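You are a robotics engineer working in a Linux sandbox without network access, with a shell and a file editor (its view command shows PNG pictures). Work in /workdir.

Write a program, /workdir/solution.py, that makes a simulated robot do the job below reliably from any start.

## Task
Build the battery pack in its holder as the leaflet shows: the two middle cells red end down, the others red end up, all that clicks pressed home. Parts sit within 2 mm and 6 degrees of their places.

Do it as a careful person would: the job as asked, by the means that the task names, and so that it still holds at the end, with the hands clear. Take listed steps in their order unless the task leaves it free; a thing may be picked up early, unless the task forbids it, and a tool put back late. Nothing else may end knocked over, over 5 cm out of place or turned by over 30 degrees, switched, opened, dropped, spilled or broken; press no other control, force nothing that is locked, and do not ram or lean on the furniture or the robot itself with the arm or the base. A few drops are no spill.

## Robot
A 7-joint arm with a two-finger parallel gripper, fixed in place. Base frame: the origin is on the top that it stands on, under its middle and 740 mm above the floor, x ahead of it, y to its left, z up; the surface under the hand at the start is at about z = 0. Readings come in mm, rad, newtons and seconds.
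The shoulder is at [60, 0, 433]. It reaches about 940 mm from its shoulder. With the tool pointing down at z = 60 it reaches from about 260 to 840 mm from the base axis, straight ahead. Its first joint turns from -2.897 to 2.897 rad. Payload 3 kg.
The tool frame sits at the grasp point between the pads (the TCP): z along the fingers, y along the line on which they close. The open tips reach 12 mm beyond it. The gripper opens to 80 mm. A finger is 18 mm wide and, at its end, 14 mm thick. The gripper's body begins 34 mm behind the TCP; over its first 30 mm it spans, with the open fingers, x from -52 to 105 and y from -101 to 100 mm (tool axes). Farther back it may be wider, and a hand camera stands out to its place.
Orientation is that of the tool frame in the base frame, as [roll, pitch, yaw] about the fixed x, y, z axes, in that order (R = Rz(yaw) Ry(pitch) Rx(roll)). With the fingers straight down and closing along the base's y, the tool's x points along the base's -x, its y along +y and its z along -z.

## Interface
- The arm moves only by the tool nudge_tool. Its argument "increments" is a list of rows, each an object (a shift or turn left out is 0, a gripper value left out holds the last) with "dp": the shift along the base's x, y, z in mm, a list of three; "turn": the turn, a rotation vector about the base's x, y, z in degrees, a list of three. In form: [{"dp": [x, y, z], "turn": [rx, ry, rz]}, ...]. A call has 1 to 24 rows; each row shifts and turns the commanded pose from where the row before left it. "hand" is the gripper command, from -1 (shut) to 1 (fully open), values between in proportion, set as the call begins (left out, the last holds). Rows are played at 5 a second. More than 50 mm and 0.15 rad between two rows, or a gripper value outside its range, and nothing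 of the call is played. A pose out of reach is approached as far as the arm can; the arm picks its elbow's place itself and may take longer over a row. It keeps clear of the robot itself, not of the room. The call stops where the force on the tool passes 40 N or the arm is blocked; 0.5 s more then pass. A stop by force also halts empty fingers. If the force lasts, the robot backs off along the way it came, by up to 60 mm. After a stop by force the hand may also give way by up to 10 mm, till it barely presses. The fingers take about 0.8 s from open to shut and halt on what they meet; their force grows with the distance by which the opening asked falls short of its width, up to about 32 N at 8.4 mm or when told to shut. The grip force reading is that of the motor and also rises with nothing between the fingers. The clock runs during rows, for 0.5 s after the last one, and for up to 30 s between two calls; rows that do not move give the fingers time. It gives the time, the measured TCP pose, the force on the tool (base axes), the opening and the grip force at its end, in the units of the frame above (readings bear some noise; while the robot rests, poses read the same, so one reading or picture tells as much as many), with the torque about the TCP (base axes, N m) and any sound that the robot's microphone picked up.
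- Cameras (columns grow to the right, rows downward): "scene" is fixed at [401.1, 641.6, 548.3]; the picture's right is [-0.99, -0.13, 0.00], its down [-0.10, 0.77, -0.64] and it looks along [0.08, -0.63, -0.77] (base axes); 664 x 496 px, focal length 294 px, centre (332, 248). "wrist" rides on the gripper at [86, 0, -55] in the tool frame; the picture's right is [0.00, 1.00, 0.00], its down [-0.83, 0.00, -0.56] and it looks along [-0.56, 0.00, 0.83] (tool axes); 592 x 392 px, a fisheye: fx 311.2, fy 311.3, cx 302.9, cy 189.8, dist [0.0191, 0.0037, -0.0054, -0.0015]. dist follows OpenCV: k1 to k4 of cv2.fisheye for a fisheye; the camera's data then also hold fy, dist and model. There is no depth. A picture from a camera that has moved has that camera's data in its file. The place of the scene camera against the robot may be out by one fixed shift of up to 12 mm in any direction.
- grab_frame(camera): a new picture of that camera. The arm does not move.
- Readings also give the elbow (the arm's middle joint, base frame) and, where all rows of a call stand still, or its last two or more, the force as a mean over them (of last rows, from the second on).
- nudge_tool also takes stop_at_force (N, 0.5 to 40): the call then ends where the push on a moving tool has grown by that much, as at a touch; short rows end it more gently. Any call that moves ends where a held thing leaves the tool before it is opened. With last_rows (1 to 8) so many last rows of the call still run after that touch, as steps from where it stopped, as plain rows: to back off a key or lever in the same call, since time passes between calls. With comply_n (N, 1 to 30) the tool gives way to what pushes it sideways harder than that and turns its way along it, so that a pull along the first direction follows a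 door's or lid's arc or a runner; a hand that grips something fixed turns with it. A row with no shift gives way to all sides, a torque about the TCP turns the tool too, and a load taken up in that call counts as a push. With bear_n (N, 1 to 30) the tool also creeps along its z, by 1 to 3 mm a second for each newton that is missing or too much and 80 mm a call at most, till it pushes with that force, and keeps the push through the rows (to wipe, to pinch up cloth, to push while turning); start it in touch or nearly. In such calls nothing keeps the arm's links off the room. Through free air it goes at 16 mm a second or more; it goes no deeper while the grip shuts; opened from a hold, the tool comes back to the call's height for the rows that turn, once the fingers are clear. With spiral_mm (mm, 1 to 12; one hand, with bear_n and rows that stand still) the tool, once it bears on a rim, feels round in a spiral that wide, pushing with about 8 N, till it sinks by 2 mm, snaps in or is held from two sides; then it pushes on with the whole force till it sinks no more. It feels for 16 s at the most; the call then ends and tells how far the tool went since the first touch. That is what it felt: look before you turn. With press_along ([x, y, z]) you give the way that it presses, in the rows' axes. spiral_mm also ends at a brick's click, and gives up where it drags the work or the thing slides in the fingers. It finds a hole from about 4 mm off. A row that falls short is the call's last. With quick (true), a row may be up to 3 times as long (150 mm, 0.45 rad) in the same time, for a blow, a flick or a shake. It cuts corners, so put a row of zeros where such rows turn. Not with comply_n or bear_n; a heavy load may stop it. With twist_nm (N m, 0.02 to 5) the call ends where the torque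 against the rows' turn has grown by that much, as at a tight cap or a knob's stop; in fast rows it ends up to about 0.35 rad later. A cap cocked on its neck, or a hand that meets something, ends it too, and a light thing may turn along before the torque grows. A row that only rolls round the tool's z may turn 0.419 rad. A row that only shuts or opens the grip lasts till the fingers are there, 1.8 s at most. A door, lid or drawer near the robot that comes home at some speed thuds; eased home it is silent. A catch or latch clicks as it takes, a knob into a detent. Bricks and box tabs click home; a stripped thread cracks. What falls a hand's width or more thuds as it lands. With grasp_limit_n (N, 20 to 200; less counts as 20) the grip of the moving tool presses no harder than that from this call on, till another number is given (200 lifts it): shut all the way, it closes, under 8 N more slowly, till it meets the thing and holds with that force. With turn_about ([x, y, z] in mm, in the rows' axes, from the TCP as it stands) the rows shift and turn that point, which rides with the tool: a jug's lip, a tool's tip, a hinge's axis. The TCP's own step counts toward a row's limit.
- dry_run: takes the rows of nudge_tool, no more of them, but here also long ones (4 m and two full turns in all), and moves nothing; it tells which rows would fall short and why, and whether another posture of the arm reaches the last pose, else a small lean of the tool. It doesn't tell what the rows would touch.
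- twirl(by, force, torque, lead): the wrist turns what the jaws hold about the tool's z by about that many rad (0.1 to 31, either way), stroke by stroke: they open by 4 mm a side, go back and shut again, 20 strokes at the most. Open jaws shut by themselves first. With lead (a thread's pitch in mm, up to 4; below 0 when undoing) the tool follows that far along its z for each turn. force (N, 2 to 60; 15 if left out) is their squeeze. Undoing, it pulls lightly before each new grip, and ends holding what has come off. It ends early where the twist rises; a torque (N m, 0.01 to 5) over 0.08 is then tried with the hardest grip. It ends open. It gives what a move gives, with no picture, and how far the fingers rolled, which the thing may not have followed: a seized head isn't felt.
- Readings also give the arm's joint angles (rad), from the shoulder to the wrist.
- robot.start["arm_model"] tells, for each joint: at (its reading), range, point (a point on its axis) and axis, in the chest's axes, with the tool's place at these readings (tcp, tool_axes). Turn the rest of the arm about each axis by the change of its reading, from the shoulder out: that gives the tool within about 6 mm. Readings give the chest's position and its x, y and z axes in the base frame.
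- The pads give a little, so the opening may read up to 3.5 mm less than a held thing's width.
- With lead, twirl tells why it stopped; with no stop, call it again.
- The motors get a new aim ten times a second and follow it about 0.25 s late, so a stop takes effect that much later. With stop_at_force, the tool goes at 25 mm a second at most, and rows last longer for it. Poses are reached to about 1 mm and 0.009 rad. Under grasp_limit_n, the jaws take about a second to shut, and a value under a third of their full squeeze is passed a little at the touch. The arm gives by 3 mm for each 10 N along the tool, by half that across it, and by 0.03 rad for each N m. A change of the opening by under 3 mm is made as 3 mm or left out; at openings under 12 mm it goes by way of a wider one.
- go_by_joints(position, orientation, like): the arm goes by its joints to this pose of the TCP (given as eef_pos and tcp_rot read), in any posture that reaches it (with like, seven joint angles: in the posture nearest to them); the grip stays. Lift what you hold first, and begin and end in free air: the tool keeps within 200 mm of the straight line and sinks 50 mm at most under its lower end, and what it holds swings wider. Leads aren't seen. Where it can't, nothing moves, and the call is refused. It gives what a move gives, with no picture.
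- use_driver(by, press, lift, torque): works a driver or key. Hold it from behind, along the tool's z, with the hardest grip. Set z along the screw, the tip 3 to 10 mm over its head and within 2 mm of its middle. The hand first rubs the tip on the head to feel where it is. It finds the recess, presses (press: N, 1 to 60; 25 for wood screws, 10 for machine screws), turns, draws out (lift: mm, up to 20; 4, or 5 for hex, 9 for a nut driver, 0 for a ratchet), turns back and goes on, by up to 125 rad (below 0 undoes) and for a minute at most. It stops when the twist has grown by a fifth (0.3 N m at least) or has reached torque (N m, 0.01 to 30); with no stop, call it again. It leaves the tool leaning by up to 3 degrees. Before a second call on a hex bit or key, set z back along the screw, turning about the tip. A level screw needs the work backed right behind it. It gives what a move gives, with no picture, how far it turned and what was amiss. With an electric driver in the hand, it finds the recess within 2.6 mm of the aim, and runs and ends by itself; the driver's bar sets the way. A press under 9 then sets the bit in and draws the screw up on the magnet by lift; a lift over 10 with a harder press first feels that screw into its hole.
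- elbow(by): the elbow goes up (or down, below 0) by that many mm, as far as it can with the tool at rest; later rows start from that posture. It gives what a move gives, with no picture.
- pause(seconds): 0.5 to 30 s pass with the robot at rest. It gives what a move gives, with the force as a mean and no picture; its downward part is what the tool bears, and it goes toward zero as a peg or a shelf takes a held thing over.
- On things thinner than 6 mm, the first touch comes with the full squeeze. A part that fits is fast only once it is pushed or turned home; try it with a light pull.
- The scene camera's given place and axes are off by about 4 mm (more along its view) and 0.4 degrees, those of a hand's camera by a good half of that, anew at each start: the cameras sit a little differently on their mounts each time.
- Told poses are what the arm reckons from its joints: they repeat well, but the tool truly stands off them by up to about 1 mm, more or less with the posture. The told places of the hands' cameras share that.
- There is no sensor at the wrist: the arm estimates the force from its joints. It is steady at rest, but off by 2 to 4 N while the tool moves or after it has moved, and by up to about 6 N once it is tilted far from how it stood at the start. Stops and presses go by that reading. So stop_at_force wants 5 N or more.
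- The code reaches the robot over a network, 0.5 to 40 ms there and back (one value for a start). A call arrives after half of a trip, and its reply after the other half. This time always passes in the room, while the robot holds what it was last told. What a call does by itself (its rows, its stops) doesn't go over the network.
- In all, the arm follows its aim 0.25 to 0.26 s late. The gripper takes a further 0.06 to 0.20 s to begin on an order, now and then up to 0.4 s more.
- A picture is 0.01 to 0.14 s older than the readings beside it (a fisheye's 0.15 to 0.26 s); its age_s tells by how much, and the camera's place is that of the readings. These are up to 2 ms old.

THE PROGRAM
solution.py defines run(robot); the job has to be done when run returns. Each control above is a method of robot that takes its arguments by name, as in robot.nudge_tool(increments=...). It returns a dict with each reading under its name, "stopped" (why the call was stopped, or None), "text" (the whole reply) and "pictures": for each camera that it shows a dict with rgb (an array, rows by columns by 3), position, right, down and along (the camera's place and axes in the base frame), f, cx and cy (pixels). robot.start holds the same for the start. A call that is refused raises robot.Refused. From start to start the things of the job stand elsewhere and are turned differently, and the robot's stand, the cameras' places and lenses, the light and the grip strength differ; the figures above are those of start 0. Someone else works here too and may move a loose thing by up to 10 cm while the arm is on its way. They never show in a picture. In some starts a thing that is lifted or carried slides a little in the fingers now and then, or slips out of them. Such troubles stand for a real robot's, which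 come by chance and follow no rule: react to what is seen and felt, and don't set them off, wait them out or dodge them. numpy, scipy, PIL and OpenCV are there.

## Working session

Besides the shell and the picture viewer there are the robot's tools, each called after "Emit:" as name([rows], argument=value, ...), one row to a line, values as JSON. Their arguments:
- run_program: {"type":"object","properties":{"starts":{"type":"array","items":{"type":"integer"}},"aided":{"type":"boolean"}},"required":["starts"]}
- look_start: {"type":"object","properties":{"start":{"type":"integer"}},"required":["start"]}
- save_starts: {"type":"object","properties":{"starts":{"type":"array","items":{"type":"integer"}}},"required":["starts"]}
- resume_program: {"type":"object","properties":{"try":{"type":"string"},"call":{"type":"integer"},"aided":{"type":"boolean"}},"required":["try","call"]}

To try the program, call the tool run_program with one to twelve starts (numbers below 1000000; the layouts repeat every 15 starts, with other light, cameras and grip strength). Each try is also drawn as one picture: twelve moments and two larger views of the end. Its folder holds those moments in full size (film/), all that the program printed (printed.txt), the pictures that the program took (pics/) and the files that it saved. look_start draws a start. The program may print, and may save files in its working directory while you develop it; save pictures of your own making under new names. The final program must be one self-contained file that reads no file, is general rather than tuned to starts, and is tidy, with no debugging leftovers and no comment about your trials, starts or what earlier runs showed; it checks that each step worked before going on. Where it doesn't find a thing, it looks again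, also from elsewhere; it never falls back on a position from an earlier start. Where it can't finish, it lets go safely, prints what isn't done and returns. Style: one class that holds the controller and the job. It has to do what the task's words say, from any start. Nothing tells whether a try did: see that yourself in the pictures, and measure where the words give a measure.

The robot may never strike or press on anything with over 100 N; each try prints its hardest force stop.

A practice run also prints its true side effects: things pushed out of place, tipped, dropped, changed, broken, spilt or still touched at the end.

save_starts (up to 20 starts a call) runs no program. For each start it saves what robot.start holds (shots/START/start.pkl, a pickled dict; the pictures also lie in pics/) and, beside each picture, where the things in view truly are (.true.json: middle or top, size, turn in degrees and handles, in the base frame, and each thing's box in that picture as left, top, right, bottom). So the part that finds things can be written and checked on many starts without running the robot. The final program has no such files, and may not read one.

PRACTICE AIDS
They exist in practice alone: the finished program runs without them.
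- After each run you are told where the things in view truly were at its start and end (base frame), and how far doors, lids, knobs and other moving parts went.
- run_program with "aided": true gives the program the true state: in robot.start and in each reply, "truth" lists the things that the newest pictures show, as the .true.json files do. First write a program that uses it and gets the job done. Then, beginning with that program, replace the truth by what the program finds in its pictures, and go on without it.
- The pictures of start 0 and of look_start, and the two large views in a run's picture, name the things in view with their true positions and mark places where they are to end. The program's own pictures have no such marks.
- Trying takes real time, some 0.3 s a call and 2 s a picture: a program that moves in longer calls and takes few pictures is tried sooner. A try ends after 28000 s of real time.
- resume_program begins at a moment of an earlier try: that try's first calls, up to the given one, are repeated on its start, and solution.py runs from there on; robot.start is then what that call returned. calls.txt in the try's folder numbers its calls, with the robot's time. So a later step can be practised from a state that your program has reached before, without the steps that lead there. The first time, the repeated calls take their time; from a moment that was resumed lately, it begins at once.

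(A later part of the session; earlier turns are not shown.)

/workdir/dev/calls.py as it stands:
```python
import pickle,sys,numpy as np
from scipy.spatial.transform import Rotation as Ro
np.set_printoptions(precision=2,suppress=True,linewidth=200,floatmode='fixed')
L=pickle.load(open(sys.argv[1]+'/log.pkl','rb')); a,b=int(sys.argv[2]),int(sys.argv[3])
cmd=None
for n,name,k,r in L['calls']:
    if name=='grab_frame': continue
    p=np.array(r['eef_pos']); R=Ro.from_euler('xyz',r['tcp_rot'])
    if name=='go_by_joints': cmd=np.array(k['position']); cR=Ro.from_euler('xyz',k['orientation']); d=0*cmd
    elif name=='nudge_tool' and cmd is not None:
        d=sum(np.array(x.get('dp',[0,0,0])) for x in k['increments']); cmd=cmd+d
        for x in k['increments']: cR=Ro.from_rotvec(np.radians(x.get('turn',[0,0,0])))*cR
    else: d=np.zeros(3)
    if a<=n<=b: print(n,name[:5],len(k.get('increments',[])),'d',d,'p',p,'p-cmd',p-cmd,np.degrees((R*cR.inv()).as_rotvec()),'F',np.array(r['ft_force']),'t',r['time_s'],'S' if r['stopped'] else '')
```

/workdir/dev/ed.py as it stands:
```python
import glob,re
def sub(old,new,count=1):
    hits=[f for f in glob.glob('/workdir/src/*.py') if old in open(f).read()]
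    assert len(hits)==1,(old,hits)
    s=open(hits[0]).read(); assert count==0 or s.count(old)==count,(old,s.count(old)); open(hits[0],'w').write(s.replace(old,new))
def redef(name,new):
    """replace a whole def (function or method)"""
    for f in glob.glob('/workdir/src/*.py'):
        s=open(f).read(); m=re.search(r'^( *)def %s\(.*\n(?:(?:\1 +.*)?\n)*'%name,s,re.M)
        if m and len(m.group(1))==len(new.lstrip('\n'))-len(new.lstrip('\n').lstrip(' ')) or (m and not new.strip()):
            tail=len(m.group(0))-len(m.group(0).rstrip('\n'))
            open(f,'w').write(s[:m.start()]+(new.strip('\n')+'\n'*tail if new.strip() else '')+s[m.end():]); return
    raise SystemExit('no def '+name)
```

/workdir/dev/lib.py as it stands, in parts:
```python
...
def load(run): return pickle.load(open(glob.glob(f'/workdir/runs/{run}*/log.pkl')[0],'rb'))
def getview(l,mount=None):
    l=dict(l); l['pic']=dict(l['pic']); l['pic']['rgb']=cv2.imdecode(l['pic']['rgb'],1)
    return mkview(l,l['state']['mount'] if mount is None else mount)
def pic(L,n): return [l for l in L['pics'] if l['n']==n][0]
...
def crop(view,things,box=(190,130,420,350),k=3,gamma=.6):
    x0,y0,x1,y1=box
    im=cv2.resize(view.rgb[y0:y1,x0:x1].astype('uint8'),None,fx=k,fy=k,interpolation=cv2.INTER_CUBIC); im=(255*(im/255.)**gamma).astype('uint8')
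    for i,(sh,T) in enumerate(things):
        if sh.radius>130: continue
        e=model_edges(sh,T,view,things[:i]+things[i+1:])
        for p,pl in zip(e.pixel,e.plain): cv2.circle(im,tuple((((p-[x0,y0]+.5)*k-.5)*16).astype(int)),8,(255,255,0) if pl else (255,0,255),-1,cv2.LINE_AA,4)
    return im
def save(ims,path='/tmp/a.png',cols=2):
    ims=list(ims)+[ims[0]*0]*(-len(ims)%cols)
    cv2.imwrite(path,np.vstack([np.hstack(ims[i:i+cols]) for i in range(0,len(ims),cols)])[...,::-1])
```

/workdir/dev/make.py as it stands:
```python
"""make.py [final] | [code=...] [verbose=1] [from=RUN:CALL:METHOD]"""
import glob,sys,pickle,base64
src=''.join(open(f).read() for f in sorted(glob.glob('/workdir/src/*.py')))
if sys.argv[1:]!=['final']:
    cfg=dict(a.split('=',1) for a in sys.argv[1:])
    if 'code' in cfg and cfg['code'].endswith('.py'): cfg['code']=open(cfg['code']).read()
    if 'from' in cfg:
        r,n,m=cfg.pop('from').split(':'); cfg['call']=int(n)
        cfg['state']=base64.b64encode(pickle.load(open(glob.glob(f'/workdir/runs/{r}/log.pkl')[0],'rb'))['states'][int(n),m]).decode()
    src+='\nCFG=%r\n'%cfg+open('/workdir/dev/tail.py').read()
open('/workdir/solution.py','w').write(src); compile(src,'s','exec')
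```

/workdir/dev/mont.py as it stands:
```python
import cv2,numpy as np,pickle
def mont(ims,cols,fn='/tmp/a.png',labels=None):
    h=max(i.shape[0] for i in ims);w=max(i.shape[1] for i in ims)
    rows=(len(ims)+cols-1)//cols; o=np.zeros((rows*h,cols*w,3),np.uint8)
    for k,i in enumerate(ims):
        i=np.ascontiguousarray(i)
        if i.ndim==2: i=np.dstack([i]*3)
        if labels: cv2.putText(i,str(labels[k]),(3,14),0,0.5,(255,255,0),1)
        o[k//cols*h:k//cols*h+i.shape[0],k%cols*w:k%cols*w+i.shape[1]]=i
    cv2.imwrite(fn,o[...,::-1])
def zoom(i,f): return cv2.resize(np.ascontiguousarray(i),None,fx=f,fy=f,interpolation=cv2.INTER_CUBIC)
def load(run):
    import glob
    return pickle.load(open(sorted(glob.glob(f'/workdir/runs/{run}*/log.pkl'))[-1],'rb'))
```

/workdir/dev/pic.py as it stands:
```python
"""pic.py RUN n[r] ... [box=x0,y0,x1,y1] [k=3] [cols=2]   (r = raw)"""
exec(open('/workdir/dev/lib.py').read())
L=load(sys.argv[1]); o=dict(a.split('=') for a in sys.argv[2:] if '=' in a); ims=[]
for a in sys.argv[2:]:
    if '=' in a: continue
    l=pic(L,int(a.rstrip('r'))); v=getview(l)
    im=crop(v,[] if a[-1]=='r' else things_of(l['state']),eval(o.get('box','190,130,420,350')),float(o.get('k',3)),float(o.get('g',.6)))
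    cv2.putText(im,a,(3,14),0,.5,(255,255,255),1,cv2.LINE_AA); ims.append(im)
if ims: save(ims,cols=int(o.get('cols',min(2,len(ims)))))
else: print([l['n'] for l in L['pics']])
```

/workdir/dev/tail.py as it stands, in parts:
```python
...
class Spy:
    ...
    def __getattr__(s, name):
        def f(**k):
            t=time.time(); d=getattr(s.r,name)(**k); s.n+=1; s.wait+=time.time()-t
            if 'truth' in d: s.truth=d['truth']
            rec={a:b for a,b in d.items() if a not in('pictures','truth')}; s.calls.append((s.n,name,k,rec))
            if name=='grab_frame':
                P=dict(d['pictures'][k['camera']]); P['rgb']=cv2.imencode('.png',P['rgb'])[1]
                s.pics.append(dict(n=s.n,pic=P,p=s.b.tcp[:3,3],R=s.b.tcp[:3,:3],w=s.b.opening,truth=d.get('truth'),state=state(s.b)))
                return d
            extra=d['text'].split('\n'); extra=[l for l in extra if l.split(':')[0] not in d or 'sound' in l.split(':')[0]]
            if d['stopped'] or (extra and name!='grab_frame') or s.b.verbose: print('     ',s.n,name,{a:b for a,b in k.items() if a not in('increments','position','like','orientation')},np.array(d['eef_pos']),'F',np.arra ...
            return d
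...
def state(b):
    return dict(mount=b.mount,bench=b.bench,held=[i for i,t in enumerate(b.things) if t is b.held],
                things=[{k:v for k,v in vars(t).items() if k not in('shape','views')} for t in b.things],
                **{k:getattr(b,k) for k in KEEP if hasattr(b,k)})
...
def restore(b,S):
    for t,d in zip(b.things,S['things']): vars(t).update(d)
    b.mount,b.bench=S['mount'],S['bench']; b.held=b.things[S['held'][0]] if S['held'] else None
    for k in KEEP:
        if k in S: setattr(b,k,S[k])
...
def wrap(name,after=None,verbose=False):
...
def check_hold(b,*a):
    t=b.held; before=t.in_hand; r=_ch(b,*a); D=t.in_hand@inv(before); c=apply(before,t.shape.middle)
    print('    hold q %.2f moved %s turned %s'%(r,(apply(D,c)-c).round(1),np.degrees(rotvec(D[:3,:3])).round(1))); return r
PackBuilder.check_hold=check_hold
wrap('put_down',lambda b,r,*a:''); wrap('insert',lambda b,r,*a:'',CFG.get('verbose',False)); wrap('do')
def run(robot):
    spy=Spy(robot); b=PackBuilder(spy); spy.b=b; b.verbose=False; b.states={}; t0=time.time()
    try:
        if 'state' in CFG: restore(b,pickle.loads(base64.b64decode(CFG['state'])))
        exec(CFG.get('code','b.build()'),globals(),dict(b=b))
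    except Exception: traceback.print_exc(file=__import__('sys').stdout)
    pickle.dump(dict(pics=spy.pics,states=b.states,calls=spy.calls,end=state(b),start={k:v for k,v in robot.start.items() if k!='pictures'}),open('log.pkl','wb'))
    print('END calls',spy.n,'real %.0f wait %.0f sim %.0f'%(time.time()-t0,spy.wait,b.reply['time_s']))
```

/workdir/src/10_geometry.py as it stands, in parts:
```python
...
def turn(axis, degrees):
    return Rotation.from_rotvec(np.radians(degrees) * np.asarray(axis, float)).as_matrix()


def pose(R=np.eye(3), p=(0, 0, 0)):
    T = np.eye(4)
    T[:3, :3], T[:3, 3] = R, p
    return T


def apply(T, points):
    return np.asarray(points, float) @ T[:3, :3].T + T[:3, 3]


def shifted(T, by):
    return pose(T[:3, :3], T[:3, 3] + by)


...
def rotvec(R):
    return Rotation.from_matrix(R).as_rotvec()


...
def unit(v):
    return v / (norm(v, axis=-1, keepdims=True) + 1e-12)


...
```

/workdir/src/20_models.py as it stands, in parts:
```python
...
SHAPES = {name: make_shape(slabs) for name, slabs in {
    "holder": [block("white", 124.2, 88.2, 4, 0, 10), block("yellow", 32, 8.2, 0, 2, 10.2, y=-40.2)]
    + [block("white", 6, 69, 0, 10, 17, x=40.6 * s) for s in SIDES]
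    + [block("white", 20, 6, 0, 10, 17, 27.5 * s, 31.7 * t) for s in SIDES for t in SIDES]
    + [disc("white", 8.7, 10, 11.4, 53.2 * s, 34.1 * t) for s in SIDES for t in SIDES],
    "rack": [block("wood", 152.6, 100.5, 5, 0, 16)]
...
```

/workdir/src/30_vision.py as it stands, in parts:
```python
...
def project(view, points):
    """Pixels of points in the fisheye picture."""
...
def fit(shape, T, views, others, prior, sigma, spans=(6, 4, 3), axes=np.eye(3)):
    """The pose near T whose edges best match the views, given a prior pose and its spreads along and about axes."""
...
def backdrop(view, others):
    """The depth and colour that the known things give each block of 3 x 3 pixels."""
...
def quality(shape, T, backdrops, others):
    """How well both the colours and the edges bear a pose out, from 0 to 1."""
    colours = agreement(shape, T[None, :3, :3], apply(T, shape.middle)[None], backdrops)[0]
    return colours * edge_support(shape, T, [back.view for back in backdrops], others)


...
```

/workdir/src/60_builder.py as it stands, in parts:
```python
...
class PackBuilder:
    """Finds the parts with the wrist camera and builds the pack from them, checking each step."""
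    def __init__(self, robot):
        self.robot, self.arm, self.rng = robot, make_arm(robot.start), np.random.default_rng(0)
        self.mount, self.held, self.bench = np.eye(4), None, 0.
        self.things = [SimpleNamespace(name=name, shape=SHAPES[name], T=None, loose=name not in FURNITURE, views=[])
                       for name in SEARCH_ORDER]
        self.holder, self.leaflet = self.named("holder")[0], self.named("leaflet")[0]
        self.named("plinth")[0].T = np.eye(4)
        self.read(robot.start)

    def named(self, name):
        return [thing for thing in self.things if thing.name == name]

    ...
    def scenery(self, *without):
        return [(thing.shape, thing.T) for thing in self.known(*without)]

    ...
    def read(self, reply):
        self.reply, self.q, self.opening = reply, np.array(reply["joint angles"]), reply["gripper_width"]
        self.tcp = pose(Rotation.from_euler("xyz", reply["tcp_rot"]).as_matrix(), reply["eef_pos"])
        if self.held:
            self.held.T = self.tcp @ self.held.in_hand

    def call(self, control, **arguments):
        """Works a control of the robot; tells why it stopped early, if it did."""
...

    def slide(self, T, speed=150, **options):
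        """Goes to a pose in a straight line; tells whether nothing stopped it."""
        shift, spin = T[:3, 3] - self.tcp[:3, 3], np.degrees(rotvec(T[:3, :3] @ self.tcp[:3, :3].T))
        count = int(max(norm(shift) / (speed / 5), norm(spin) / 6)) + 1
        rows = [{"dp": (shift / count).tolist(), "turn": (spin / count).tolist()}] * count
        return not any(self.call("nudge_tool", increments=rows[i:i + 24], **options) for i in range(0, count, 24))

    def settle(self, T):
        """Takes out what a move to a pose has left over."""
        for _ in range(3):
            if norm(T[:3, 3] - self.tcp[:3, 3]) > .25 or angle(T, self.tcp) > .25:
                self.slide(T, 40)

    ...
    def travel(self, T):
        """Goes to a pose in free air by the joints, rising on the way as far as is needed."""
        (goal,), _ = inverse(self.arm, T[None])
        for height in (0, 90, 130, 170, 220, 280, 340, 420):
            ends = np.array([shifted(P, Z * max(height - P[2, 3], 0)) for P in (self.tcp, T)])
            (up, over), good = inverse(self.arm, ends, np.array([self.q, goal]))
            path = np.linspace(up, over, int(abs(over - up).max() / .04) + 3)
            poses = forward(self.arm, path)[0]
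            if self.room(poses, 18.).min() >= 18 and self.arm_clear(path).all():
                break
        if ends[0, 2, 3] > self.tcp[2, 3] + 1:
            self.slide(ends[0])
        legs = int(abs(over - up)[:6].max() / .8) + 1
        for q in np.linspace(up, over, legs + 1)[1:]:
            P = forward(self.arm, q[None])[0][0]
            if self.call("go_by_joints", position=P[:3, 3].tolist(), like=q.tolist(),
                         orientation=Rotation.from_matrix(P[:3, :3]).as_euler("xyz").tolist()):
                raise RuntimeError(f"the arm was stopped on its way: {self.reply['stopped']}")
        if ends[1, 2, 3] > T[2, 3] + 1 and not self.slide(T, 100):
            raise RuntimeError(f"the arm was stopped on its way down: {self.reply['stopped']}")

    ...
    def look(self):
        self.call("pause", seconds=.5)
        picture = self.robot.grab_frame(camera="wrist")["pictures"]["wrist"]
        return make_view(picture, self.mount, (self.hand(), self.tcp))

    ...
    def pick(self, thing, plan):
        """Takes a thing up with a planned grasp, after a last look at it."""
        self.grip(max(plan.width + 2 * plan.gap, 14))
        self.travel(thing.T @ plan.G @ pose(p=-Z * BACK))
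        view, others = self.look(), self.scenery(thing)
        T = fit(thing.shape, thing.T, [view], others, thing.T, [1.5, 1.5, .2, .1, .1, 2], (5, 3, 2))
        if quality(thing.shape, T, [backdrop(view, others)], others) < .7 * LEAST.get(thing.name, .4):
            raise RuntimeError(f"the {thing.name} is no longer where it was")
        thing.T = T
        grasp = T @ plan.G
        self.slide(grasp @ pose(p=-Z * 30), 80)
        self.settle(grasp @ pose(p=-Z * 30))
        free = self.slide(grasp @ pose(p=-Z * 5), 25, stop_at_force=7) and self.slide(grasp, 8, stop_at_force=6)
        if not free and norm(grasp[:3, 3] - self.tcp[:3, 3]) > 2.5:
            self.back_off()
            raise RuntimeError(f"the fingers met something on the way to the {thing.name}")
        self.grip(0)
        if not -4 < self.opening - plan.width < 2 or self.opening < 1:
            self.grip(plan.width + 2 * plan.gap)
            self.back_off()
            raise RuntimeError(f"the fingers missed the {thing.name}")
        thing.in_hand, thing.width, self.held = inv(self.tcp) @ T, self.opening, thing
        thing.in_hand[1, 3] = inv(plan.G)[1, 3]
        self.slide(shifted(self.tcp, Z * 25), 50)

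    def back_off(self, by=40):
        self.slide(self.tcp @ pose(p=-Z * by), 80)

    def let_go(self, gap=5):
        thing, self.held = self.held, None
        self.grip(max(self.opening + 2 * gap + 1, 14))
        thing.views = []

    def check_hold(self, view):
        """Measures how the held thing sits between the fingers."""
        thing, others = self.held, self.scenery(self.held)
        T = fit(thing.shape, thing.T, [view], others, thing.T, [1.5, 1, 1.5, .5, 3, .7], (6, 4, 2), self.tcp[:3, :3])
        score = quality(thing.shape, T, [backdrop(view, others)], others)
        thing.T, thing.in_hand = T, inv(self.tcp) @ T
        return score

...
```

View /tmp/a.png

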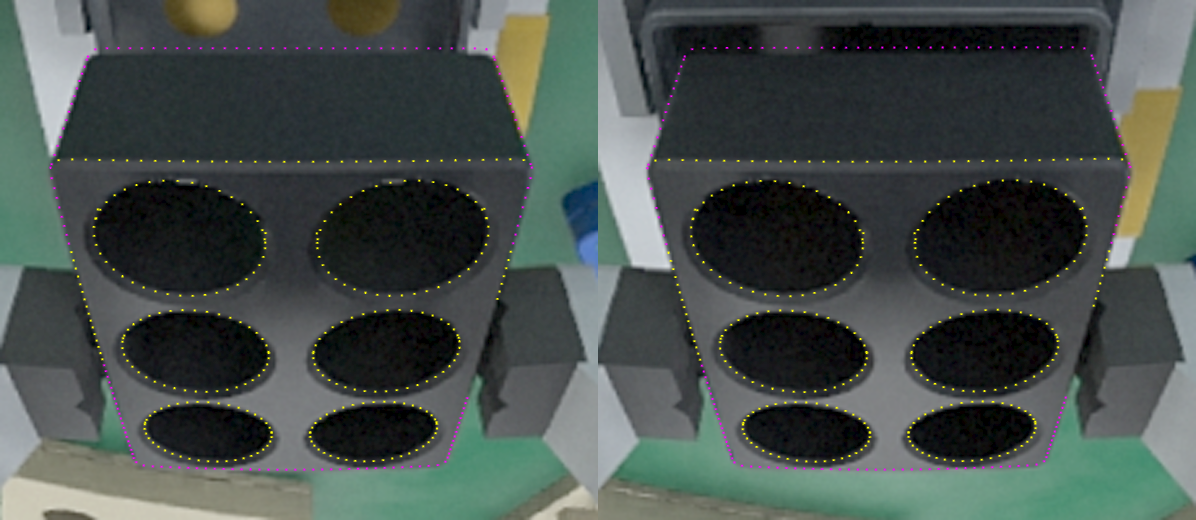

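```bash
cd /workdir && python - <<'E'
exec(open('/workdir/dev/ed.py').read())
sub("        self.read(robot.start)\n","        self.read(robot.start)\n        self.aim = self.tcp\n")
redef('slide','''
    def slide(self, T, speed=150, **options):
        """Goes to a pose in a straight line; tells whether nothing stopped it."""
        shift, spin = T[:3, 3] - self.aim[:3, 3], np.degrees(rotvec(T[:3, :3] @ self.aim[:3, :3].T))
        count = int(max(norm(shift) / (speed / 5), norm(spin) / 6)) + 1
        rows = [{"dp": (shift / count).tolist(), "turn": (spin / count).tolist()}] * count
        stopped = any(self.call("nudge_tool", increments=rows[i:i + 24], **options) for i in range(0, count, 24))
        way = unit(shift)
        self.aim = shifted(T, way * (way @ (self.tcp[:3, 3] - T[:3, 3]))) if stopped else T
        return not stopped
''')
redef('settle','')
sub('''                raise RuntimeError(f"the arm was stopped on its way: {self.reply['stopped']}")
''','''                self.aim = self.tcp
                raise RuntimeError(f"the arm was stopped on its way: {self.reply['stopped']}")
            self.aim = P
''')
sub("        self.settle(grasp @ pose(p=-Z * 30))\n","")
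sub("self.slide(shifted(self.tcp, Z * 25), 50)","self.slide(shifted(self.aim, Z * 25), 50)")
sub("self.slide(self.tcp @ pose(p=-Z * by), 80)","self.slide(self.aim @ pose(p=-Z * by), 80)")
sub("[1.5, 1, 1.5, .5, 3, .7], (6, 4, 2), self.tcp[:3, :3])","[3, 1, 3, .5, 4, 1], (28, 12, 5, 2), self.tcp[:3, :3])")
redef('insert','''
    def line_up(self, task, seat):
        """Measures the held part and what it goes onto in one picture; gives the tool's pose at the seat."""
        view = self.look()
        self.check_hold(view)
        base = [t for t in self.named(task.base) if t is self.holder or not t.loose][0]
        T = fit(base.shape, base.T, [view], self.scenery(base), base.T, [1, 1, .2, .1, .1, .5], (8, 4, 2))
        self.note('base', base, T, view)
        return T @ inv(base.T) @ seat @ inv(self.held.in_hand)

    def insert(self, task, yaw):
        """Brings the held part over its seat, lines it up by sight and pushes it in."""
        thing = self.held
        seat = self.holder.T @ task.seat @ pose(turn(Z, yaw))
        self.travel(shifted(seat, Z * (task.entry + 25)) @ inv(thing.in_hand))
        goal = self.line_up(task, seat)
        self.slide(shifted(goal, Z * (task.entry + 6)), 25, stop_at_force=7)
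        goal = self.line_up(task, seat)
        self.slide(shifted(goal, Z * (task.entry + 3)), 15, stop_at_force=7)
        if not self.slide(shifted(goal, Z * (task.early or -5)), 6, stop_at_force=8):
            for k in range(8):
                self.slide(shifted(self.aim, -Z), 5)
                print('   press', (inv(self.holder.T) @ thing.T)[:3, 3], self.reply['ft_force'])
            self.slide(shifted(self.aim, Z * 8), 25)
            self.check_hold(self.look())
        print('   at', (inv(self.holder.T) @ thing.T)[:3, 3], 'seat', task.seat[:3, 3])
        self.let_go(3)
        self.back_off(60)
        thing.T, thing.loose = seat, False
        view = self.look()
        T = fit(thing.shape, seat, [view], self.scenery(thing), seat, [1.5, 1.5, 2, 1, 1, 1], (8, 4, 2))
        self.note('seated', thing, T, view)
''')
s=open('/workdir/dev/tail.py').read()
s=s.replace("wrap('put_down'","""def note(b,what,t,T,view):
    o=b.scenery(t); H=inv(b.holder.T); D=H@T@inv(H@t.T)
    print('    %s %s q %.2f at %s turned %s'%(what,t.name,quality(t.shape,T,[backdrop(view,o)],o),(H@T)[:3,3].round(1),np.degrees(rotvec(D[:3,:3])).round(1)))
PackBuilder.note=note
wrap('put_down'""").replace("d['stopped'] or ''","(d['stopped'] or '')[:40]")
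open('/workdir/dev/tail.py','w').write(s)
E
python dev/make.py from=012*:63:do code="for s in STEPS[:3]: b.do(s)"
```

```text
(no output)
```

Emit:
resume_program(try="runs/012_start4", call=63, aided=true)

```text
start 4: the program ran to its end; ended at 280 s after 165 calls; force stops 0; side effects: none; picture: runs/013_start4/film.png
truly, at the start (base frame, mm): pack foot middle [434.0, 328.0, 6.0], turned -145.0 degrees; lower cell spacer middle [567.0, 360.0, 10.0], turned -24.0 degrees; lithium cell middle [830.0, 144.0, 37.0], turned -168.0 degrees; lithium cell middle [688.0, 37.0, 33.0], turned -83.0 degrees; lithium cell middle [785.0, 159.0, 37.0], turned 129.0 degrees; lithium cell middle [602.0, 28.0, 33.0], turned -172.0 degrees; lithium cell middle [454.0, 215.0, 33.0], turned 156.0 degrees; lithium cell middle [645.0, 81.0, 33.0], turned -94.0 degrees; upper cell spacer middle [164.0, 329.0, 7.0], turned 25.0 degrees; wide bus plate middle [376.0, 193.0, 8.0], turned 158.0 degrees; narrow bus plate middle [290.0, 39.0, 8.0], turned -31.0 degrees; insulating plate middle [811.0, 289.0, 18.0], turned 153.0 degrees; protection board middle [550.0, 99.0, 5.0], turned -72.0 degrees; red fuse middle [543.0, 289.0, 3.0], turned -36.0 degrees; charge indicator middle [594.0, 265.0, 7.0], turned 118.0 degrees; pack sleeve middle [282.0, 297.0, 28.0], turned 115.0 degrees
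truly, at the end (base frame, mm): pack foot middle [550.0, 195.0, 16.0], turned -180.0 degrees; lower cell spacer middle [550.0, 195.0, 26.0], turned 180.0 degrees; lithium cell middle [830.0, 144.0, 37.0], turned -168.0 degrees; lithium cell middle [688.0, 37.0, 33.0], turned -83.0 degrees; lithium cell middle [785.0, 159.0, 37.0], turned 129.0 degrees; lithium cell middle [602.0, 28.0, 33.0], turned -172.0 degrees; lithium cell middle [550.0, 207.0, 49.0], turned 34.0 degrees; lithium cell middle [645.0, 81.0, 33.0], turned -94.0 degrees; upper cell spacer middle [164.0, 329.0, 7.0], turned 25.0 degrees; wide bus plate middle [376.0, 193.0, 8.0], turned 158.0 degrees; narrow bus plate middle [290.0, 39.0, 8.0], turned -31.0 degrees; insulating plate middle [811.0, 289.0, 18.0], turned 153.0 degrees; protection board middle [550.0, 99.0, 5.0], turned -72.0 degrees; red fuse middle [543.0, 289.0, 3.0], turned -36.0 degrees; charge indicator middle [594.0, 265.0, 7.0], turned 118.0 degrees; pack sleeve middle [282.0, 297.0, 28.0], turned 115.0 degrees

      129 nudge_tool {'stop_at_force': 8} [548.1 194.   38.5] F [0.2 3.  0.7] w 49.8 stopped in row 11: the force on the tool 
   press [-0.47  0.44 15.82] [-0.3, 3.2, 2.6]
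   press [-0.47  0.54 15.82] [-0.9, 3.7, 4.7]
   press [-0.47  0.49 15.82] [-1.8, 4.0, 6.8]
   press [-0.82  0.49 15.73] [-5.3, 2.2, 7.9]
   press [-0.97  0.15 15.73] [-2.9, -0.1, 12.5]
   press [-1.1  -0.34 15.72] [-0.8, -1.9, 14.0]
   press [-1.05 -0.1  15.61] [-3.0, 2.1, 18.2]
   press [-1.05 -0.1  15.61] [-5.8, 2.8, 18.4]
    hold q 0.60 moved [ 0.1 -0.1 -0.3] turned [ 0.1 -0.3  0. ]
   at [-0.02  0.9  16.13] seat [ 0.   0.  16.2]
    seated lower spacer q 0.50 at [ 0.7  0.6 16. ] turned [ 0.3 -0.1 -0.5]
  insert@119  [2s]
=== do 2 cell call 144 t 170
  locate@144 cell c=[455.3 215.7  31.5] up=[0. 0. 1.] yaw -0.1 truth d=[ 1.3  0.7 -1.5] yaw 156.0 tilt 0 [1s]
  plan_insertion@150 None [0s]
  plan_shift@150 w 18 gap 6 tcp(part) [-0.  -9.2 41.7] tilt 45 cam -45 -> [445. 326.   8.] up [-0. -1. -0.] [2s]
  pick@150 w 17.2 off [0.1 0.1 0.4] [ 0.2 -0.2  0. ] [0s]
    hold q 0.83 moved [-0.4 -1.7 -2.9] turned [ 0.  -0.9 -0. ]
      170 nudge_tool {'stop_at_force': 5} [427.3 362.4  15.9] F [0.1 2.2 2.6] w 17.2 stopped in row 8: the force on the tool  
  put_down@161  [1s]
  locate@172 cell c=[430.2 355.    7.8] up=[ 0. -1.  0.] yaw 23.6 truth d=[ 2.2  0.  -1.2] yaw -157.0 tilt 90 [1s]
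  plan_insertion@179 None [0s]
  plan_shift@179 w 18 gap 6 tcp(part) [ 0.  -9.2 23.3] tilt 45 cam +45 -> [432. 356.  64.] up [ 0. -0. -1.] [0s]
  pick@179 w 16.9 off [-0.6  0.1  0.2] [-0.1  0.2  0.2] [0s]
    hold q 0.73 moved [ 1.9 -1.  -0.8] turned [ 0.2  1.2 -1. ]
      197 nudge_tool {'stop_at_force': 5} [440.  354.6  41. ] F [-0.1  3.1  2.5] w 16.9 stopped in row 8: the force on the tool  
  put_down@189  [0s]
  locate@199 cell c=[432.5 356.2  31. ] up=[ 0.  0. -1.] yaw -96.0 truth d=[ 1.5  0.2 -2. ] yaw 110.0 tilt 180 [1s]
  plan_insertion@207 w 18 gap 6 tcp(part) [0.  0.  8.2] tilt 0 cam +0 [2s]
  pick@207 w 18.1 off [ 0.2 -0.   0.2] [ 0.1 -0.1 -0. ] [0s]
    hold q 0.76 moved [-2.1  1.4  0.4] turned [-0.8  2.2  0.1]
    base lower spacer q 0.48 at [ 0.6  0.5 16.2] turned [ 0.   0.  -0.2]
    hold q 0.73 moved [ 0.1 -0.1 -0.2] turned [-0.  0.  0.]
    base lower spacer q 0.49 at [ 0.4  0.6 16.2] turned [ 0.   0.  -0.3]
   at [  0.61 -11.78  94.36] seat [  0.   -12.35  81.3 ]
    seated cell q 0.72 at [ -3.4 -11.8  77.8] turned [ 0.1 -2.3 -0. ]
  insert@216  [1s]
END calls 228 real 174 wait 154 sim 280
```

```bash
cd /workdir && head -24 runs/013_start4/printed.txt | cut -c1-150; python - <<'E'
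s=open('/workdir/dev/tail.py').read()
s=s.replace("    pickle.dump(dict(pics","    b.states[spy.n,'end']=pickle.dumps(state(b))\n    pickle.dump(dict(pics")
s=s.replace("return dict(mount=b.mount,","return dict(aim=b.aim,mount=b.mount,").replace("b.mount,b.bench=S['mount'],S['bench'];","b.mount,b.bench=S['mount'],S['bench']; b.aim=S.get('aim',b.aim);")
open('/workdir/dev/tail.py','w').write(s)
s=open('/workdir/dev/make.py').read()
s=s.replace("cfg['state']=base64.b64encode(pickle.load(open(glob.glob(f'/workdir/runs/{r}/log.pkl')[0],'rb'))['states'][int(n),m]).decode()","L=pickle.load(open(glob.glob(f'/workdir/runs/{r}*/log.pkl')[0],'rb')); cfg['state']=base64.b64encode(pickle.dumps(L['end']) if m=='end' else L['states'][int(n),m]).decode()")
open('/workdir/dev/make.py','w').write(s)
E
python dev/make.py from=013:228:end code="for s in STEPS[3:9]: b.do(s)"
```

```text
=== do 0 foot call 63 t 72
  locate@63 foot c=[435.6 328.9   4.1] up=[-0.  0.  1.] yaw -144.6 truth d=[ 1.6  0.9 -1.9] yaw -145.0 tilt 0 [2s]
  plan_insertion@70 w 56 gap 6 tcp(part) [ 0.  -0.  16.3] tilt 0 cam -0 [0s]
  pick@70 w 55.3 off [ 0.6 -0.  -0.1] [-0.   0.1  0. ] [0s]
    hold q 0.64 moved [ 0.1  0.9 -0.3] turned [ 0.2 -0.3 -0.1]
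    base holder q 0.49 at [-0.1  0.1  0. ] turned [-0.   0.   0.1]
    hold q 0.61 moved [0.3 0.3 0. ] turned [-0.   0.5  0. ]
    base holder q 0.39 at [-0.1 -0.3  0.4] turned [-0.   0.   0.3]
      89 nudge_tool {'stop_at_force': 8} [553.2 195.1  24.8] F [-1.3  2.7  1.6] w 55.3 stopped in row 12: the force on the tool 
   press [-0.52 -0.42 10.13] [-4.0, 1.0, 5.5]
   press [-0.56 -0.4  10.13] [-1.5, 0.0, 5.6]
   press [-0.56 -0.42 10.03] [-3.1, 2.2, 8.2]
   press [-0.56 -0.4  10.03] [-4.3, -1.1, 10.2]
   press [-0.65 -0.5   9.83] [-2.8, -3.3, 11.0]
   press [-0.65 -0.5   9.73] [-5.9, -4.4, 16.3]
   press [-0.65 -0.52  9.73] [-5.3, -6.3, 15.2]
   press [-0.75 -0.42  9.43] [-6.5, -2.6, 16.8]
    hold q 0.57 moved [ 0.4 -0.1 -1.3] turned [ 0.1 -0.1  0.1]
   at [ 0.1   0.14 11.55] seat [ 0.  0. 10.]
    seated foot q 0.76 at [ 0.1  0.2 10.2] turned [ 0.3 -0.3  0. ]
  insert@79  [2s]
=== do 1 lower spacer call 104 t 122
  locate@104 lower spacer c=[568.7 360.9   8.4] up=[0. 0. 1.] yaw -24.4 truth d=[ 1.7  0.9 -1.6] yaw -24.0 tilt 0 [2s]
  plan_insertion@110 w 50 gap 6 tcp(part) [ 0.  -0.  19.4] tilt 0 cam +0 [0s]
```

Emit:
resume_program(try="runs/013_start4", call=228, aided=true)

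```text
start 4: the program ran to its end; ended at 372 s after 66 calls; force stops 0; side effects: none; picture: runs/014_start4/film.png
truly, at the start (base frame, mm): pack foot middle [434.0, 328.0, 6.0], turned -145.0 degrees; lower cell spacer middle [567.0, 360.0, 10.0], turned -24.0 degrees; lithium cell middle [830.0, 144.0, 37.0], turned -168.0 degrees; lithium cell middle [688.0, 37.0, 33.0], turned -83.0 degrees; lithium cell middle [785.0, 159.0, 37.0], turned 129.0 degrees; lithium cell middle [602.0, 28.0, 33.0], turned -172.0 degrees; lithium cell middle [454.0, 215.0, 33.0], turned 156.0 degrees; lithium cell middle [645.0, 81.0, 33.0], turned -94.0 degrees; upper cell spacer middle [164.0, 329.0, 7.0], turned 25.0 degrees; wide bus plate middle [376.0, 193.0, 8.0], turned 158.0 degrees; narrow bus plate middle [290.0, 39.0, 8.0], turned -31.0 degrees; insulating plate middle [811.0, 289.0, 18.0], turned 153.0 degrees; protection board middle [550.0, 99.0, 5.0], turned -72.0 degrees; red fuse middle [543.0, 289.0, 3.0], turned -36.0 degrees; charge indicator middle [594.0, 265.0, 7.0], turned 118.0 degrees; pack sleeve middle [282.0, 297.0, 28.0], turned 115.0 degrees
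truly, at the end (base frame, mm): pack foot middle [550.0, 195.0, 16.0], turned 180.0 degrees; lower cell spacer middle [551.0, 195.0, 26.0], turned 180.0 degrees; lithium cell middle [830.0, 144.0, 37.0], turned -168.0 degrees; lithium cell middle [688.0, 37.0, 33.0], turned -83.0 degrees; lithium cell middle [785.0, 159.0, 37.0], turned 129.0 degrees; lithium cell middle [428.0, 364.0, 9.0], turned 24.0 degrees; lithium cell middle [551.0, 207.0, 49.0], turned 34.0 degrees; lithium cell middle [645.0, 81.0, 33.0], turned -94.0 degrees; upper cell spacer middle [164.0, 329.0, 7.0], turned 25.0 degrees; wide bus plate middle [376.0, 193.0, 8.0], turned 158.0 degrees; narrow bus plate middle [290.0, 39.0, 8.0], turned -31.0 degrees; insulating plate middle [811.0, 289.0, 18.0], turned 153.0 degrees; protection board middle [550.0, 99.0, 5.0], turned -72.0 degrees; red fuse middle [543.0, 289.0, 3.0], turned -36.0 degrees; charge indicator middle [594.0, 265.0, 7.0], turned 118.0 degrees; pack sleeve middle [282.0, 297.0, 28.0], turned 115.0 degrees
252 cell c=[431.6 356.3  31.4] up=[0. 0. 1.] yaw 87.8 truth d=[ 1.6  0.3 -1.6] yaw -83.0 tilt 0 [1s]
  plan_insertion@258 None [0s]
  plan_shift@258 w 18 gap 6 tcp(part) [-0.  -9.2 41.7] tilt 45 cam -45 -> [419. 386.   8.] up [-0. -1. -0.] [2s]
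  pick@258 w 17.1 off [0.3 0.1 0.2] [0.1 0.2 0. ] [0s]
    hold q 0.78 moved [-2.4  2.6  0.5] turned [-0.3  2.2  1.4]
      275 nudge_tool {'stop_at_force': 5} [433.1 346.9  19.6] F [-0.5  2.8  4.5] w 17.1 stopped in row 8: the force on the tool  
  put_down@267  [0s]
  locate@277 cell c=[430.9 355.9   8.3] up=[-0. -1.  0.] yaw -155.9 truth d=[ 1.9  0.9 -0.7] yaw 24.0 tilt 90 [1s]
  plan_insertion@284 None [0s]
  plan_shift@284 w 18 gap 6 tcp(part) [ 0.  -7.8 24.7] tilt 45 cam +45 -> [432. 356.  64.] up [ 0. -0. -1.] [0s]
  pick@284 w 17.2 off [0.5 0.1 0.5] [0.  0.  0.2] [0s]
      294 nudge_tool {} [427.1 362.7  89.9] F [-0.3  1.7  3.4] w 0.0 stopped in row 2: the held thing left th 
  !! put_down the cell slipped out of the fingers
  !! do the cell slipped out of the fingers
Traceback (most recent call last):
  File "solution.py", line 1295, in run
    exec(CFG.get('code','b.build()'),globals(),dict(b=b))
    ~~~~^^^^^^^^^^^^^^^^^^^^^^^^^^^^^^^^^^^^^^^^^^^^^^^^^
  File "<string>", line 1, in <module>
  File "solution.py", line 1264, in f
    try: r=old(b,*a,**k)
           ~~~^^^^^^^^^^
  File "solution.py", line 1208, in do
    self.shift(thing, task.seat[2, 2])
    ~~~~~~~~~~^^^^^^^^^^^^^^^^^^^^^^^^
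  File "solution.py", line 1187, in shift
    self.put_down(plan.place)
    ~~~~~~~~~~~~~^^^^^^^^^^^^
  File "solution.py", line 1264, in f
    try: r=old(b,*a,**k)
           ~~~^^^^^^^^^^
  File "solution.py", line 1141, in put_down
    self.travel(shifted(place, Z * 30) @ inv(thing.in_hand))
    ~~~~~~~~~~~^^^^^^^^^^^^^^^^^^^^^^^^^^^^^^^^^^^^^^^^^^^^^
  File "solution.py", line 852, in travel
    self.slide(ends[0])
    ~~~~~~~~~~^^^^^^^^^
  File "solution.py", line 801, in slide
    stopped = any(self.call("nudge_tool", increments=rows[i:i + 24], **options) for i in range(0, count, 24))
  File "solution.py", line 801, in <genexpr>
    stopped = any(self.call("nudge_tool", increments=rows[i:i + 24], **options) for i in range(0, count, 24))
                  ~~~~~~~~~^^^^^^^^^^^^^^^^^^^^^^^^^^^^^^^^^^^^^^^^^^^^^^^^^^^^
  File "solution.py", line 793, in call
    raise RuntimeError(f"the {thing.name} slipped out of the fingers")
RuntimeError: the cell slipped out of the fingers
END calls 294 real 70 wait 59 sim 372
```

```bash
cd /workdir && head -12 runs/014_start4/printed.txt | cut -c1-170; python dev/calls.py runs/014_start4 284 294; python - <<'E'
import pickle
L=pickle.load(open('/workdir/runs/014_start4/log.pkl','rb'))
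print(L['calls'][-1][3]['text']); print(L['calls'][-2][3]['text'][-300:])
E
python dev/pic.py 014
```

```text
=== do 3 cell call 228 t 280
  locate@228 cell c=[604.   28.8  31.8] up=[-0. -0.  1.] yaw -0.2 truth d=[ 2.   0.8 -1.2] yaw -172.0 tilt 0 [1s]
  plan_insertion@234 None [0s]
  plan_shift@234 w 18 gap 6 tcp(part) [-0.  -0.  56.8] tilt 0 cam +0 -> [432. 356.  -1.] up [-0. -0.  1.] [3s]
  pick@234 w 18.1 off [ 0.   0.2 -0.3] [ 0.2 -0.2  0.1] [0s]
    hold q 0.76 moved [ 3.3 -2.1 -0.4] turned [-0.  -0.7  0. ]
      250 nudge_tool {'stop_at_force': 5} [428.1 357.6  56. ] F [-1.2  1.9  2.4] w 18.1 stopped in row 8: the force on the tool  
  put_down@243  [1s]
  locate@252 cell c=[431.6 356.3  31.4] up=[0. 0. 1.] yaw 87.8 truth d=[ 1.6  0.3 -1.6] yaw -83.0 tilt 0 [1s]
  plan_insertion@258 None [0s]
  plan_shift@258 w 18 gap 6 tcp(part) [-0.  -9.2 41.7] tilt 45 cam -45 -> [419. 386.   8.] up [-0. -1. -0.] [2s]
  pick@258 w 17.1 off [0.3 0.1 0.2] [0.1 0.2 0. ] [0s]
285 nudge 3 d [0 0 0] p [433.50 354.50 107.90] p-cmd [0.48 0.02 0.14] [-0.29 -0.15 -0.24] F [0.40 0.10 0.00] t 362.0 
286 go_by 0 d [0.00 0.00 0.00] p [410.30 402.10  58.10] p-cmd [-0.08  0.39 -0.36] [-0.00  0.07  0.03] F [-0.20  0.50  2.50] t 363.7 
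287 pause 0 d [0.00 0.00 0.00] p [410.40 401.90  58.00] p-cmd [ 0.02  0.19 -0.46] [-0.04  0.14  0.07] F [-0.20  0.40  2.40] t 364.7 
289 nudge 2 d [  8.68 -19.20 -21.16] p [418.90 382.50  37.40] p-cmd [-0.16 -0.01  0.10] [-0.04  0.14  0.10] F [-1.90  3.80  2.90] t 365.9 
290 nudge 5 d [  7.20 -16.14 -17.68] p [426.10 366.70  19.10] p-cmd [-0.16  0.34 -0.52] [0.01 0.16 0.10] F [-0.50  2.60  4.00] t 367.4 
291 nudge 4 d [ 1.44 -3.23 -3.54] p [427.90 363.90  16.10] p-cmd [0.20 0.77 0.01] [-0.04  0.14  0.10] F [-0.40  2.50  3.60] t 368.7 
292 nudge 3 d [0 0 0] p [427.90 364.00  16.10] p-cmd [0.20 0.87 0.01] [-0.04  0.14  0.10] F [-0.40  3.20  3.40] t 370.0 
293 nudge 3 d [ 0.00  0.00 25.00] p [427.40 363.00  41.00] p-cmd [-0.30 -0.13 -0.09] [0.01 0.16 0.10] F [-1.90  3.40 -2.20] t 371.1 
294 nudge 2 d [-0.30 -0.13 48.91] p [427.10 362.70  89.90] p-cmd [-0.30 -0.30 -0.10] [ 0.00 -0.00 -0.00] F [-0.30  1.70  3.40] t 372.4 S
time_s: 372.4
eef_pos: [427.1, 362.7, 89.9]
tcp_rot: [3.138, -0.784, -1.147]
ft_force: [-0.3, 1.7, 3.4]
wrist_torque: [-0.06, -0.01, -0.19]
gripper_width: 0.0
gripper_force: 27.6
joint angles: [0.998, 0.771, -0.033, 1.918, -0.733, 1.061, -0.456]
elbow: [214.1, 233.1, 601.9]
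joints allow a turn about the tool's z of: [3.491, -3.316]
chest position: [0.1, 0.0, 433.1]
chest axes: [[1.0, 0.0, 0.0], [0.0, 1.0, 0.0], [0.0, 0.0, 1.0]]
heard: thud
stopped in row 2: the held thing left the tool; the commanded pose is now the measured one
 -0.24]
gripper_width: 17.2
gripper_force: 36.0
joint angles: [1.004, 0.895, -0.044, 1.847, -0.742, 1.018, -0.422]
elbow: [222.9, 250.1, 566.0]
joints allow a turn about the tool's z of: [3.491, -3.316]
chest position: [0.1, 0.0, 433.1]
chest axes: [[1.0, 0.0, 0.0], [0.0, 1.0, 0.0], [0.0, 0.0, 1.0]]
[231, 234, 238, 248, 255, 258, 262, 273, 281, 284, 288]
```

```bash
cd /workdir && cat > dev/hold.py <<'E'
"""hold.py RUN n... : refit of the held thing"""
exec(open('/workdir/dev/lib.py').read())
ims=[]
for a in sys.argv[1:]:
    r,n=a.split(':'); L=load(r); l=pic(L,int(n)); v=getview(l); S=l['state']; t=S['things'][S['held'][0]]; sh=SHAPES[t['name']]
    T0=t['T']; others=[(SHAPES[u['name']],u['T']) for u in S['things'] if u is not t and u['T'] is not None]
    T=fit(sh,T0,[v],others,T0,[3,1,3,.5,4,1],(28,12,5,2),l['R'])
    print(a,l['R'].T@(apply(T,sh.middle)-apply(T0,sh.middle)),np.degrees(l['R'].T@rotvec(T[:3,:3]@T0[:3,:3].T)),quality(sh,T,[backdrop(v,others)],others))
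    c=project(v,apply(T,sh.middle)).astype(int); x0,y0=np.clip(c-90,0,[412,212])
    ims.append(crop(v,[(sh,T)],(x0,y0,x0+180,y0+180),2.2))
save(ims,cols=min(len(ims),4))
E
python dev/pic.py 013; python dev/hold.py 014:248 014:273 013:195 013:221
```

```text
[67, 70, 74, 84, 87, 100, 104, 107, 110, 114, 124, 127, 140, 144, 147, 150, 156, 168, 176, 179, 184, 195, 204, 207, 211, 219, 222, 228]
014:248 [ 3.26 -2.07 -0.43] [-0.01 -0.68  0.  ] 0.7568462272370708
014:273 [-2.36  2.6   0.48] [-0.33  2.2   1.45] 0.7794295497264263
013:195 [ 1.85 -1.   -0.77] [ 0.23  1.23 -0.98] 0.7250753564258143Traceback (most recent call last):
  File "/workdir/dev/hold.py", line 5, in <module>
    r,n=a.split(':'); L=load(r); l=pic(L,int(n)); v=getview(l); S=l['state']; t=S['things'][S['held'][0]]; sh=SHAPES[t['name']]
                                   ~~~^^^^^^^^^^
  File "<string>", line 26, in pic
IndexError: list index out of range
```

```bash
cd /workdir && python dev/hold.py 014:248 014:273 013:195 013:219 013:168 013:222
```

```text
014:248 [ 3.26 -2.07 -0.43] [-0.01 -0.68  0.  ] 0.7568462272370708
014:273 [-2.36  2.6   0.48] [-0.33  2.2   1.45] 0.7794295497264263
013:195 [ 1.85 -1.   -0.77] [ 0.23  1.23 -0.98] 0.7250753564258143
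013:219 [-2.15  1.4   0.36] [-0.76  2.17  0.11] 0.7561529510088095
013:168 [-0.36 -1.66 -2.87] [ 0.01 -0.92 -0.04] 0.8282591670963322
013:222 [ 0.09 -0.14 -0.16] [-0.02  0.02  0.  ] 0.7302370125522064
```

View /tmp/a.png

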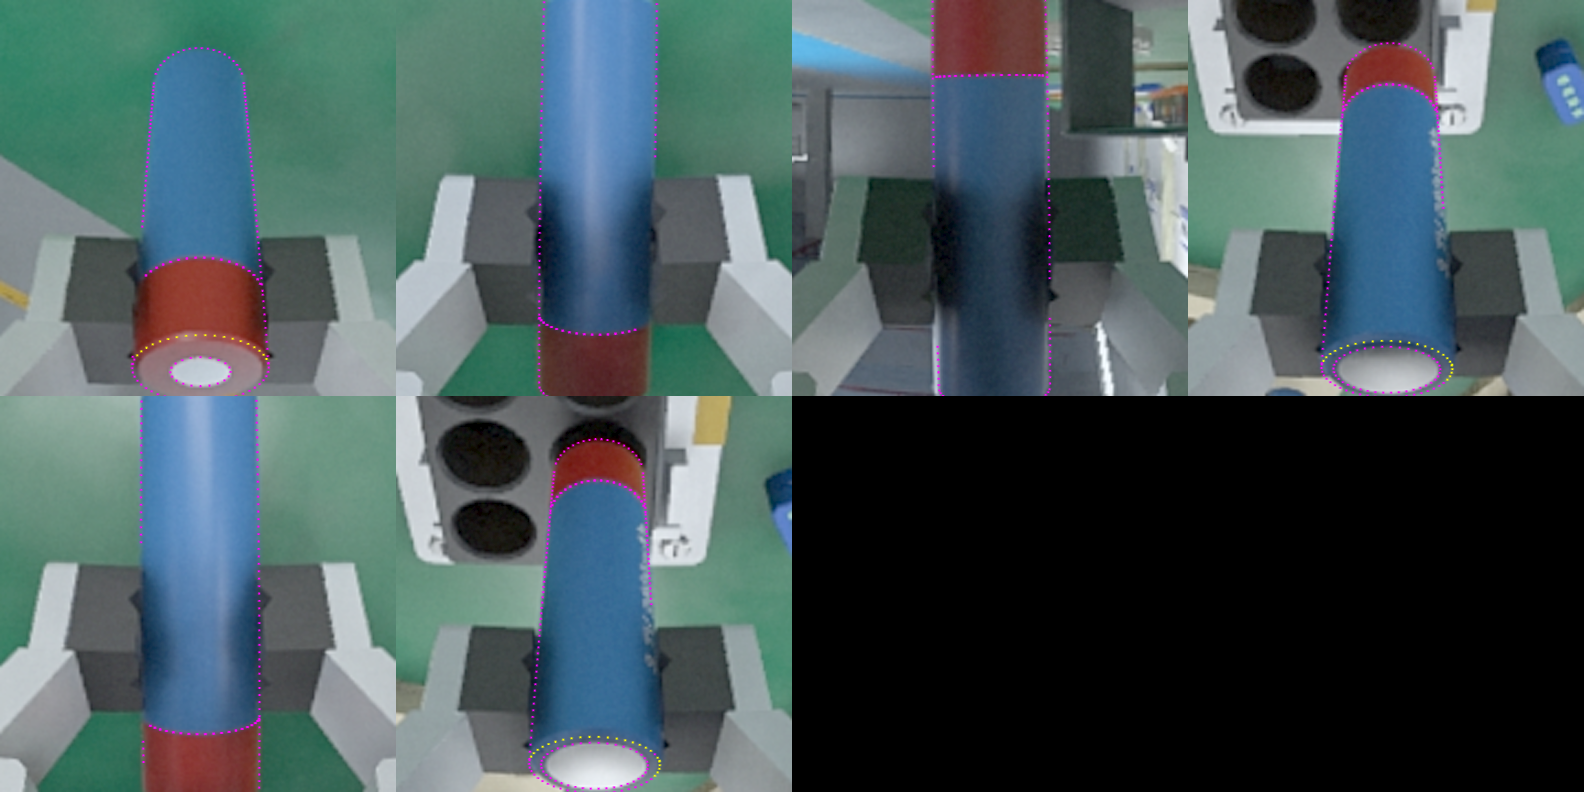

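```bash
cd /workdir && cat > /tmp/h.py <<'E'
exec(open('/workdir/dev/lib.py').read())
ims=[]
for a in '014:248 014:273 013:195 013:219 013:168 013:222 013:84 013:124'.split():
    r,n=a.split(':'); L=load(r); l=pic(L,int(n)); v=getview(l); S=l['state']
    M=inv(pose(l['R'],l['p']))@v.told; t=S['things'][S['held'][0]]
    print(a,M[:3,3],M[:3,2]*57.3,l['pic'].get('age_s'),'in_hand',apply(t['in_hand'],SHAPES[t['name']].middle),l['w'])
    im=crop(v,[],(200,240,410,340),2); c=project(v,l['p']); cv2.drawMarker(im,tuple(((c-[200,240]+.5)*2).astype(int)),(255,255,0)); ims.append(im)
save(ims,cols=2)
E
python /tmp/h.py
```

```text
014:248 [ 86.26  -2.1  -53.71] [-32.2   -0.04  47.4 ] 0.163 in_hand [-0.07  0.11 24.  ] 18.1
014:273 [ 84.97   2.15 -54.11] [-32.22   0.04  47.38] 0.182 in_hand [ 0.36  0.05 13.21] 17.1
013:195 [ 87.6   -1.21 -55.16] [-32.2   -0.15  47.4 ] 0.177 in_hand [-0.59  0.11 13.19] 16.9
013:219 [ 83.91   1.14 -53.63] [-32.27  -0.1   47.35] 0.176 in_hand [ 0.21 -0.05 24.51] 18.1
013:168 [ 84.89  -1.82 -54.11] [-32.23  -0.03  47.38] 0.168 in_hand [ 0.1   0.07 13.39] 17.2
013:222 [ 83.91   1.   -53.88] [-32.22  -0.11  47.38] 0.177 in_hand [-1.94  1.35 24.88] 18.1
013:84 [ 83.99   0.72 -53.67] [-32.29  -0.05  47.34] 0.187 in_hand [ 0.63 -0.   10.75] 55.3
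013:124 [ 83.98   0.81 -53.74] [-32.26  -0.08  47.36] 0.182 in_hand [ 0.25 -0.04  9.14] 49.8
```

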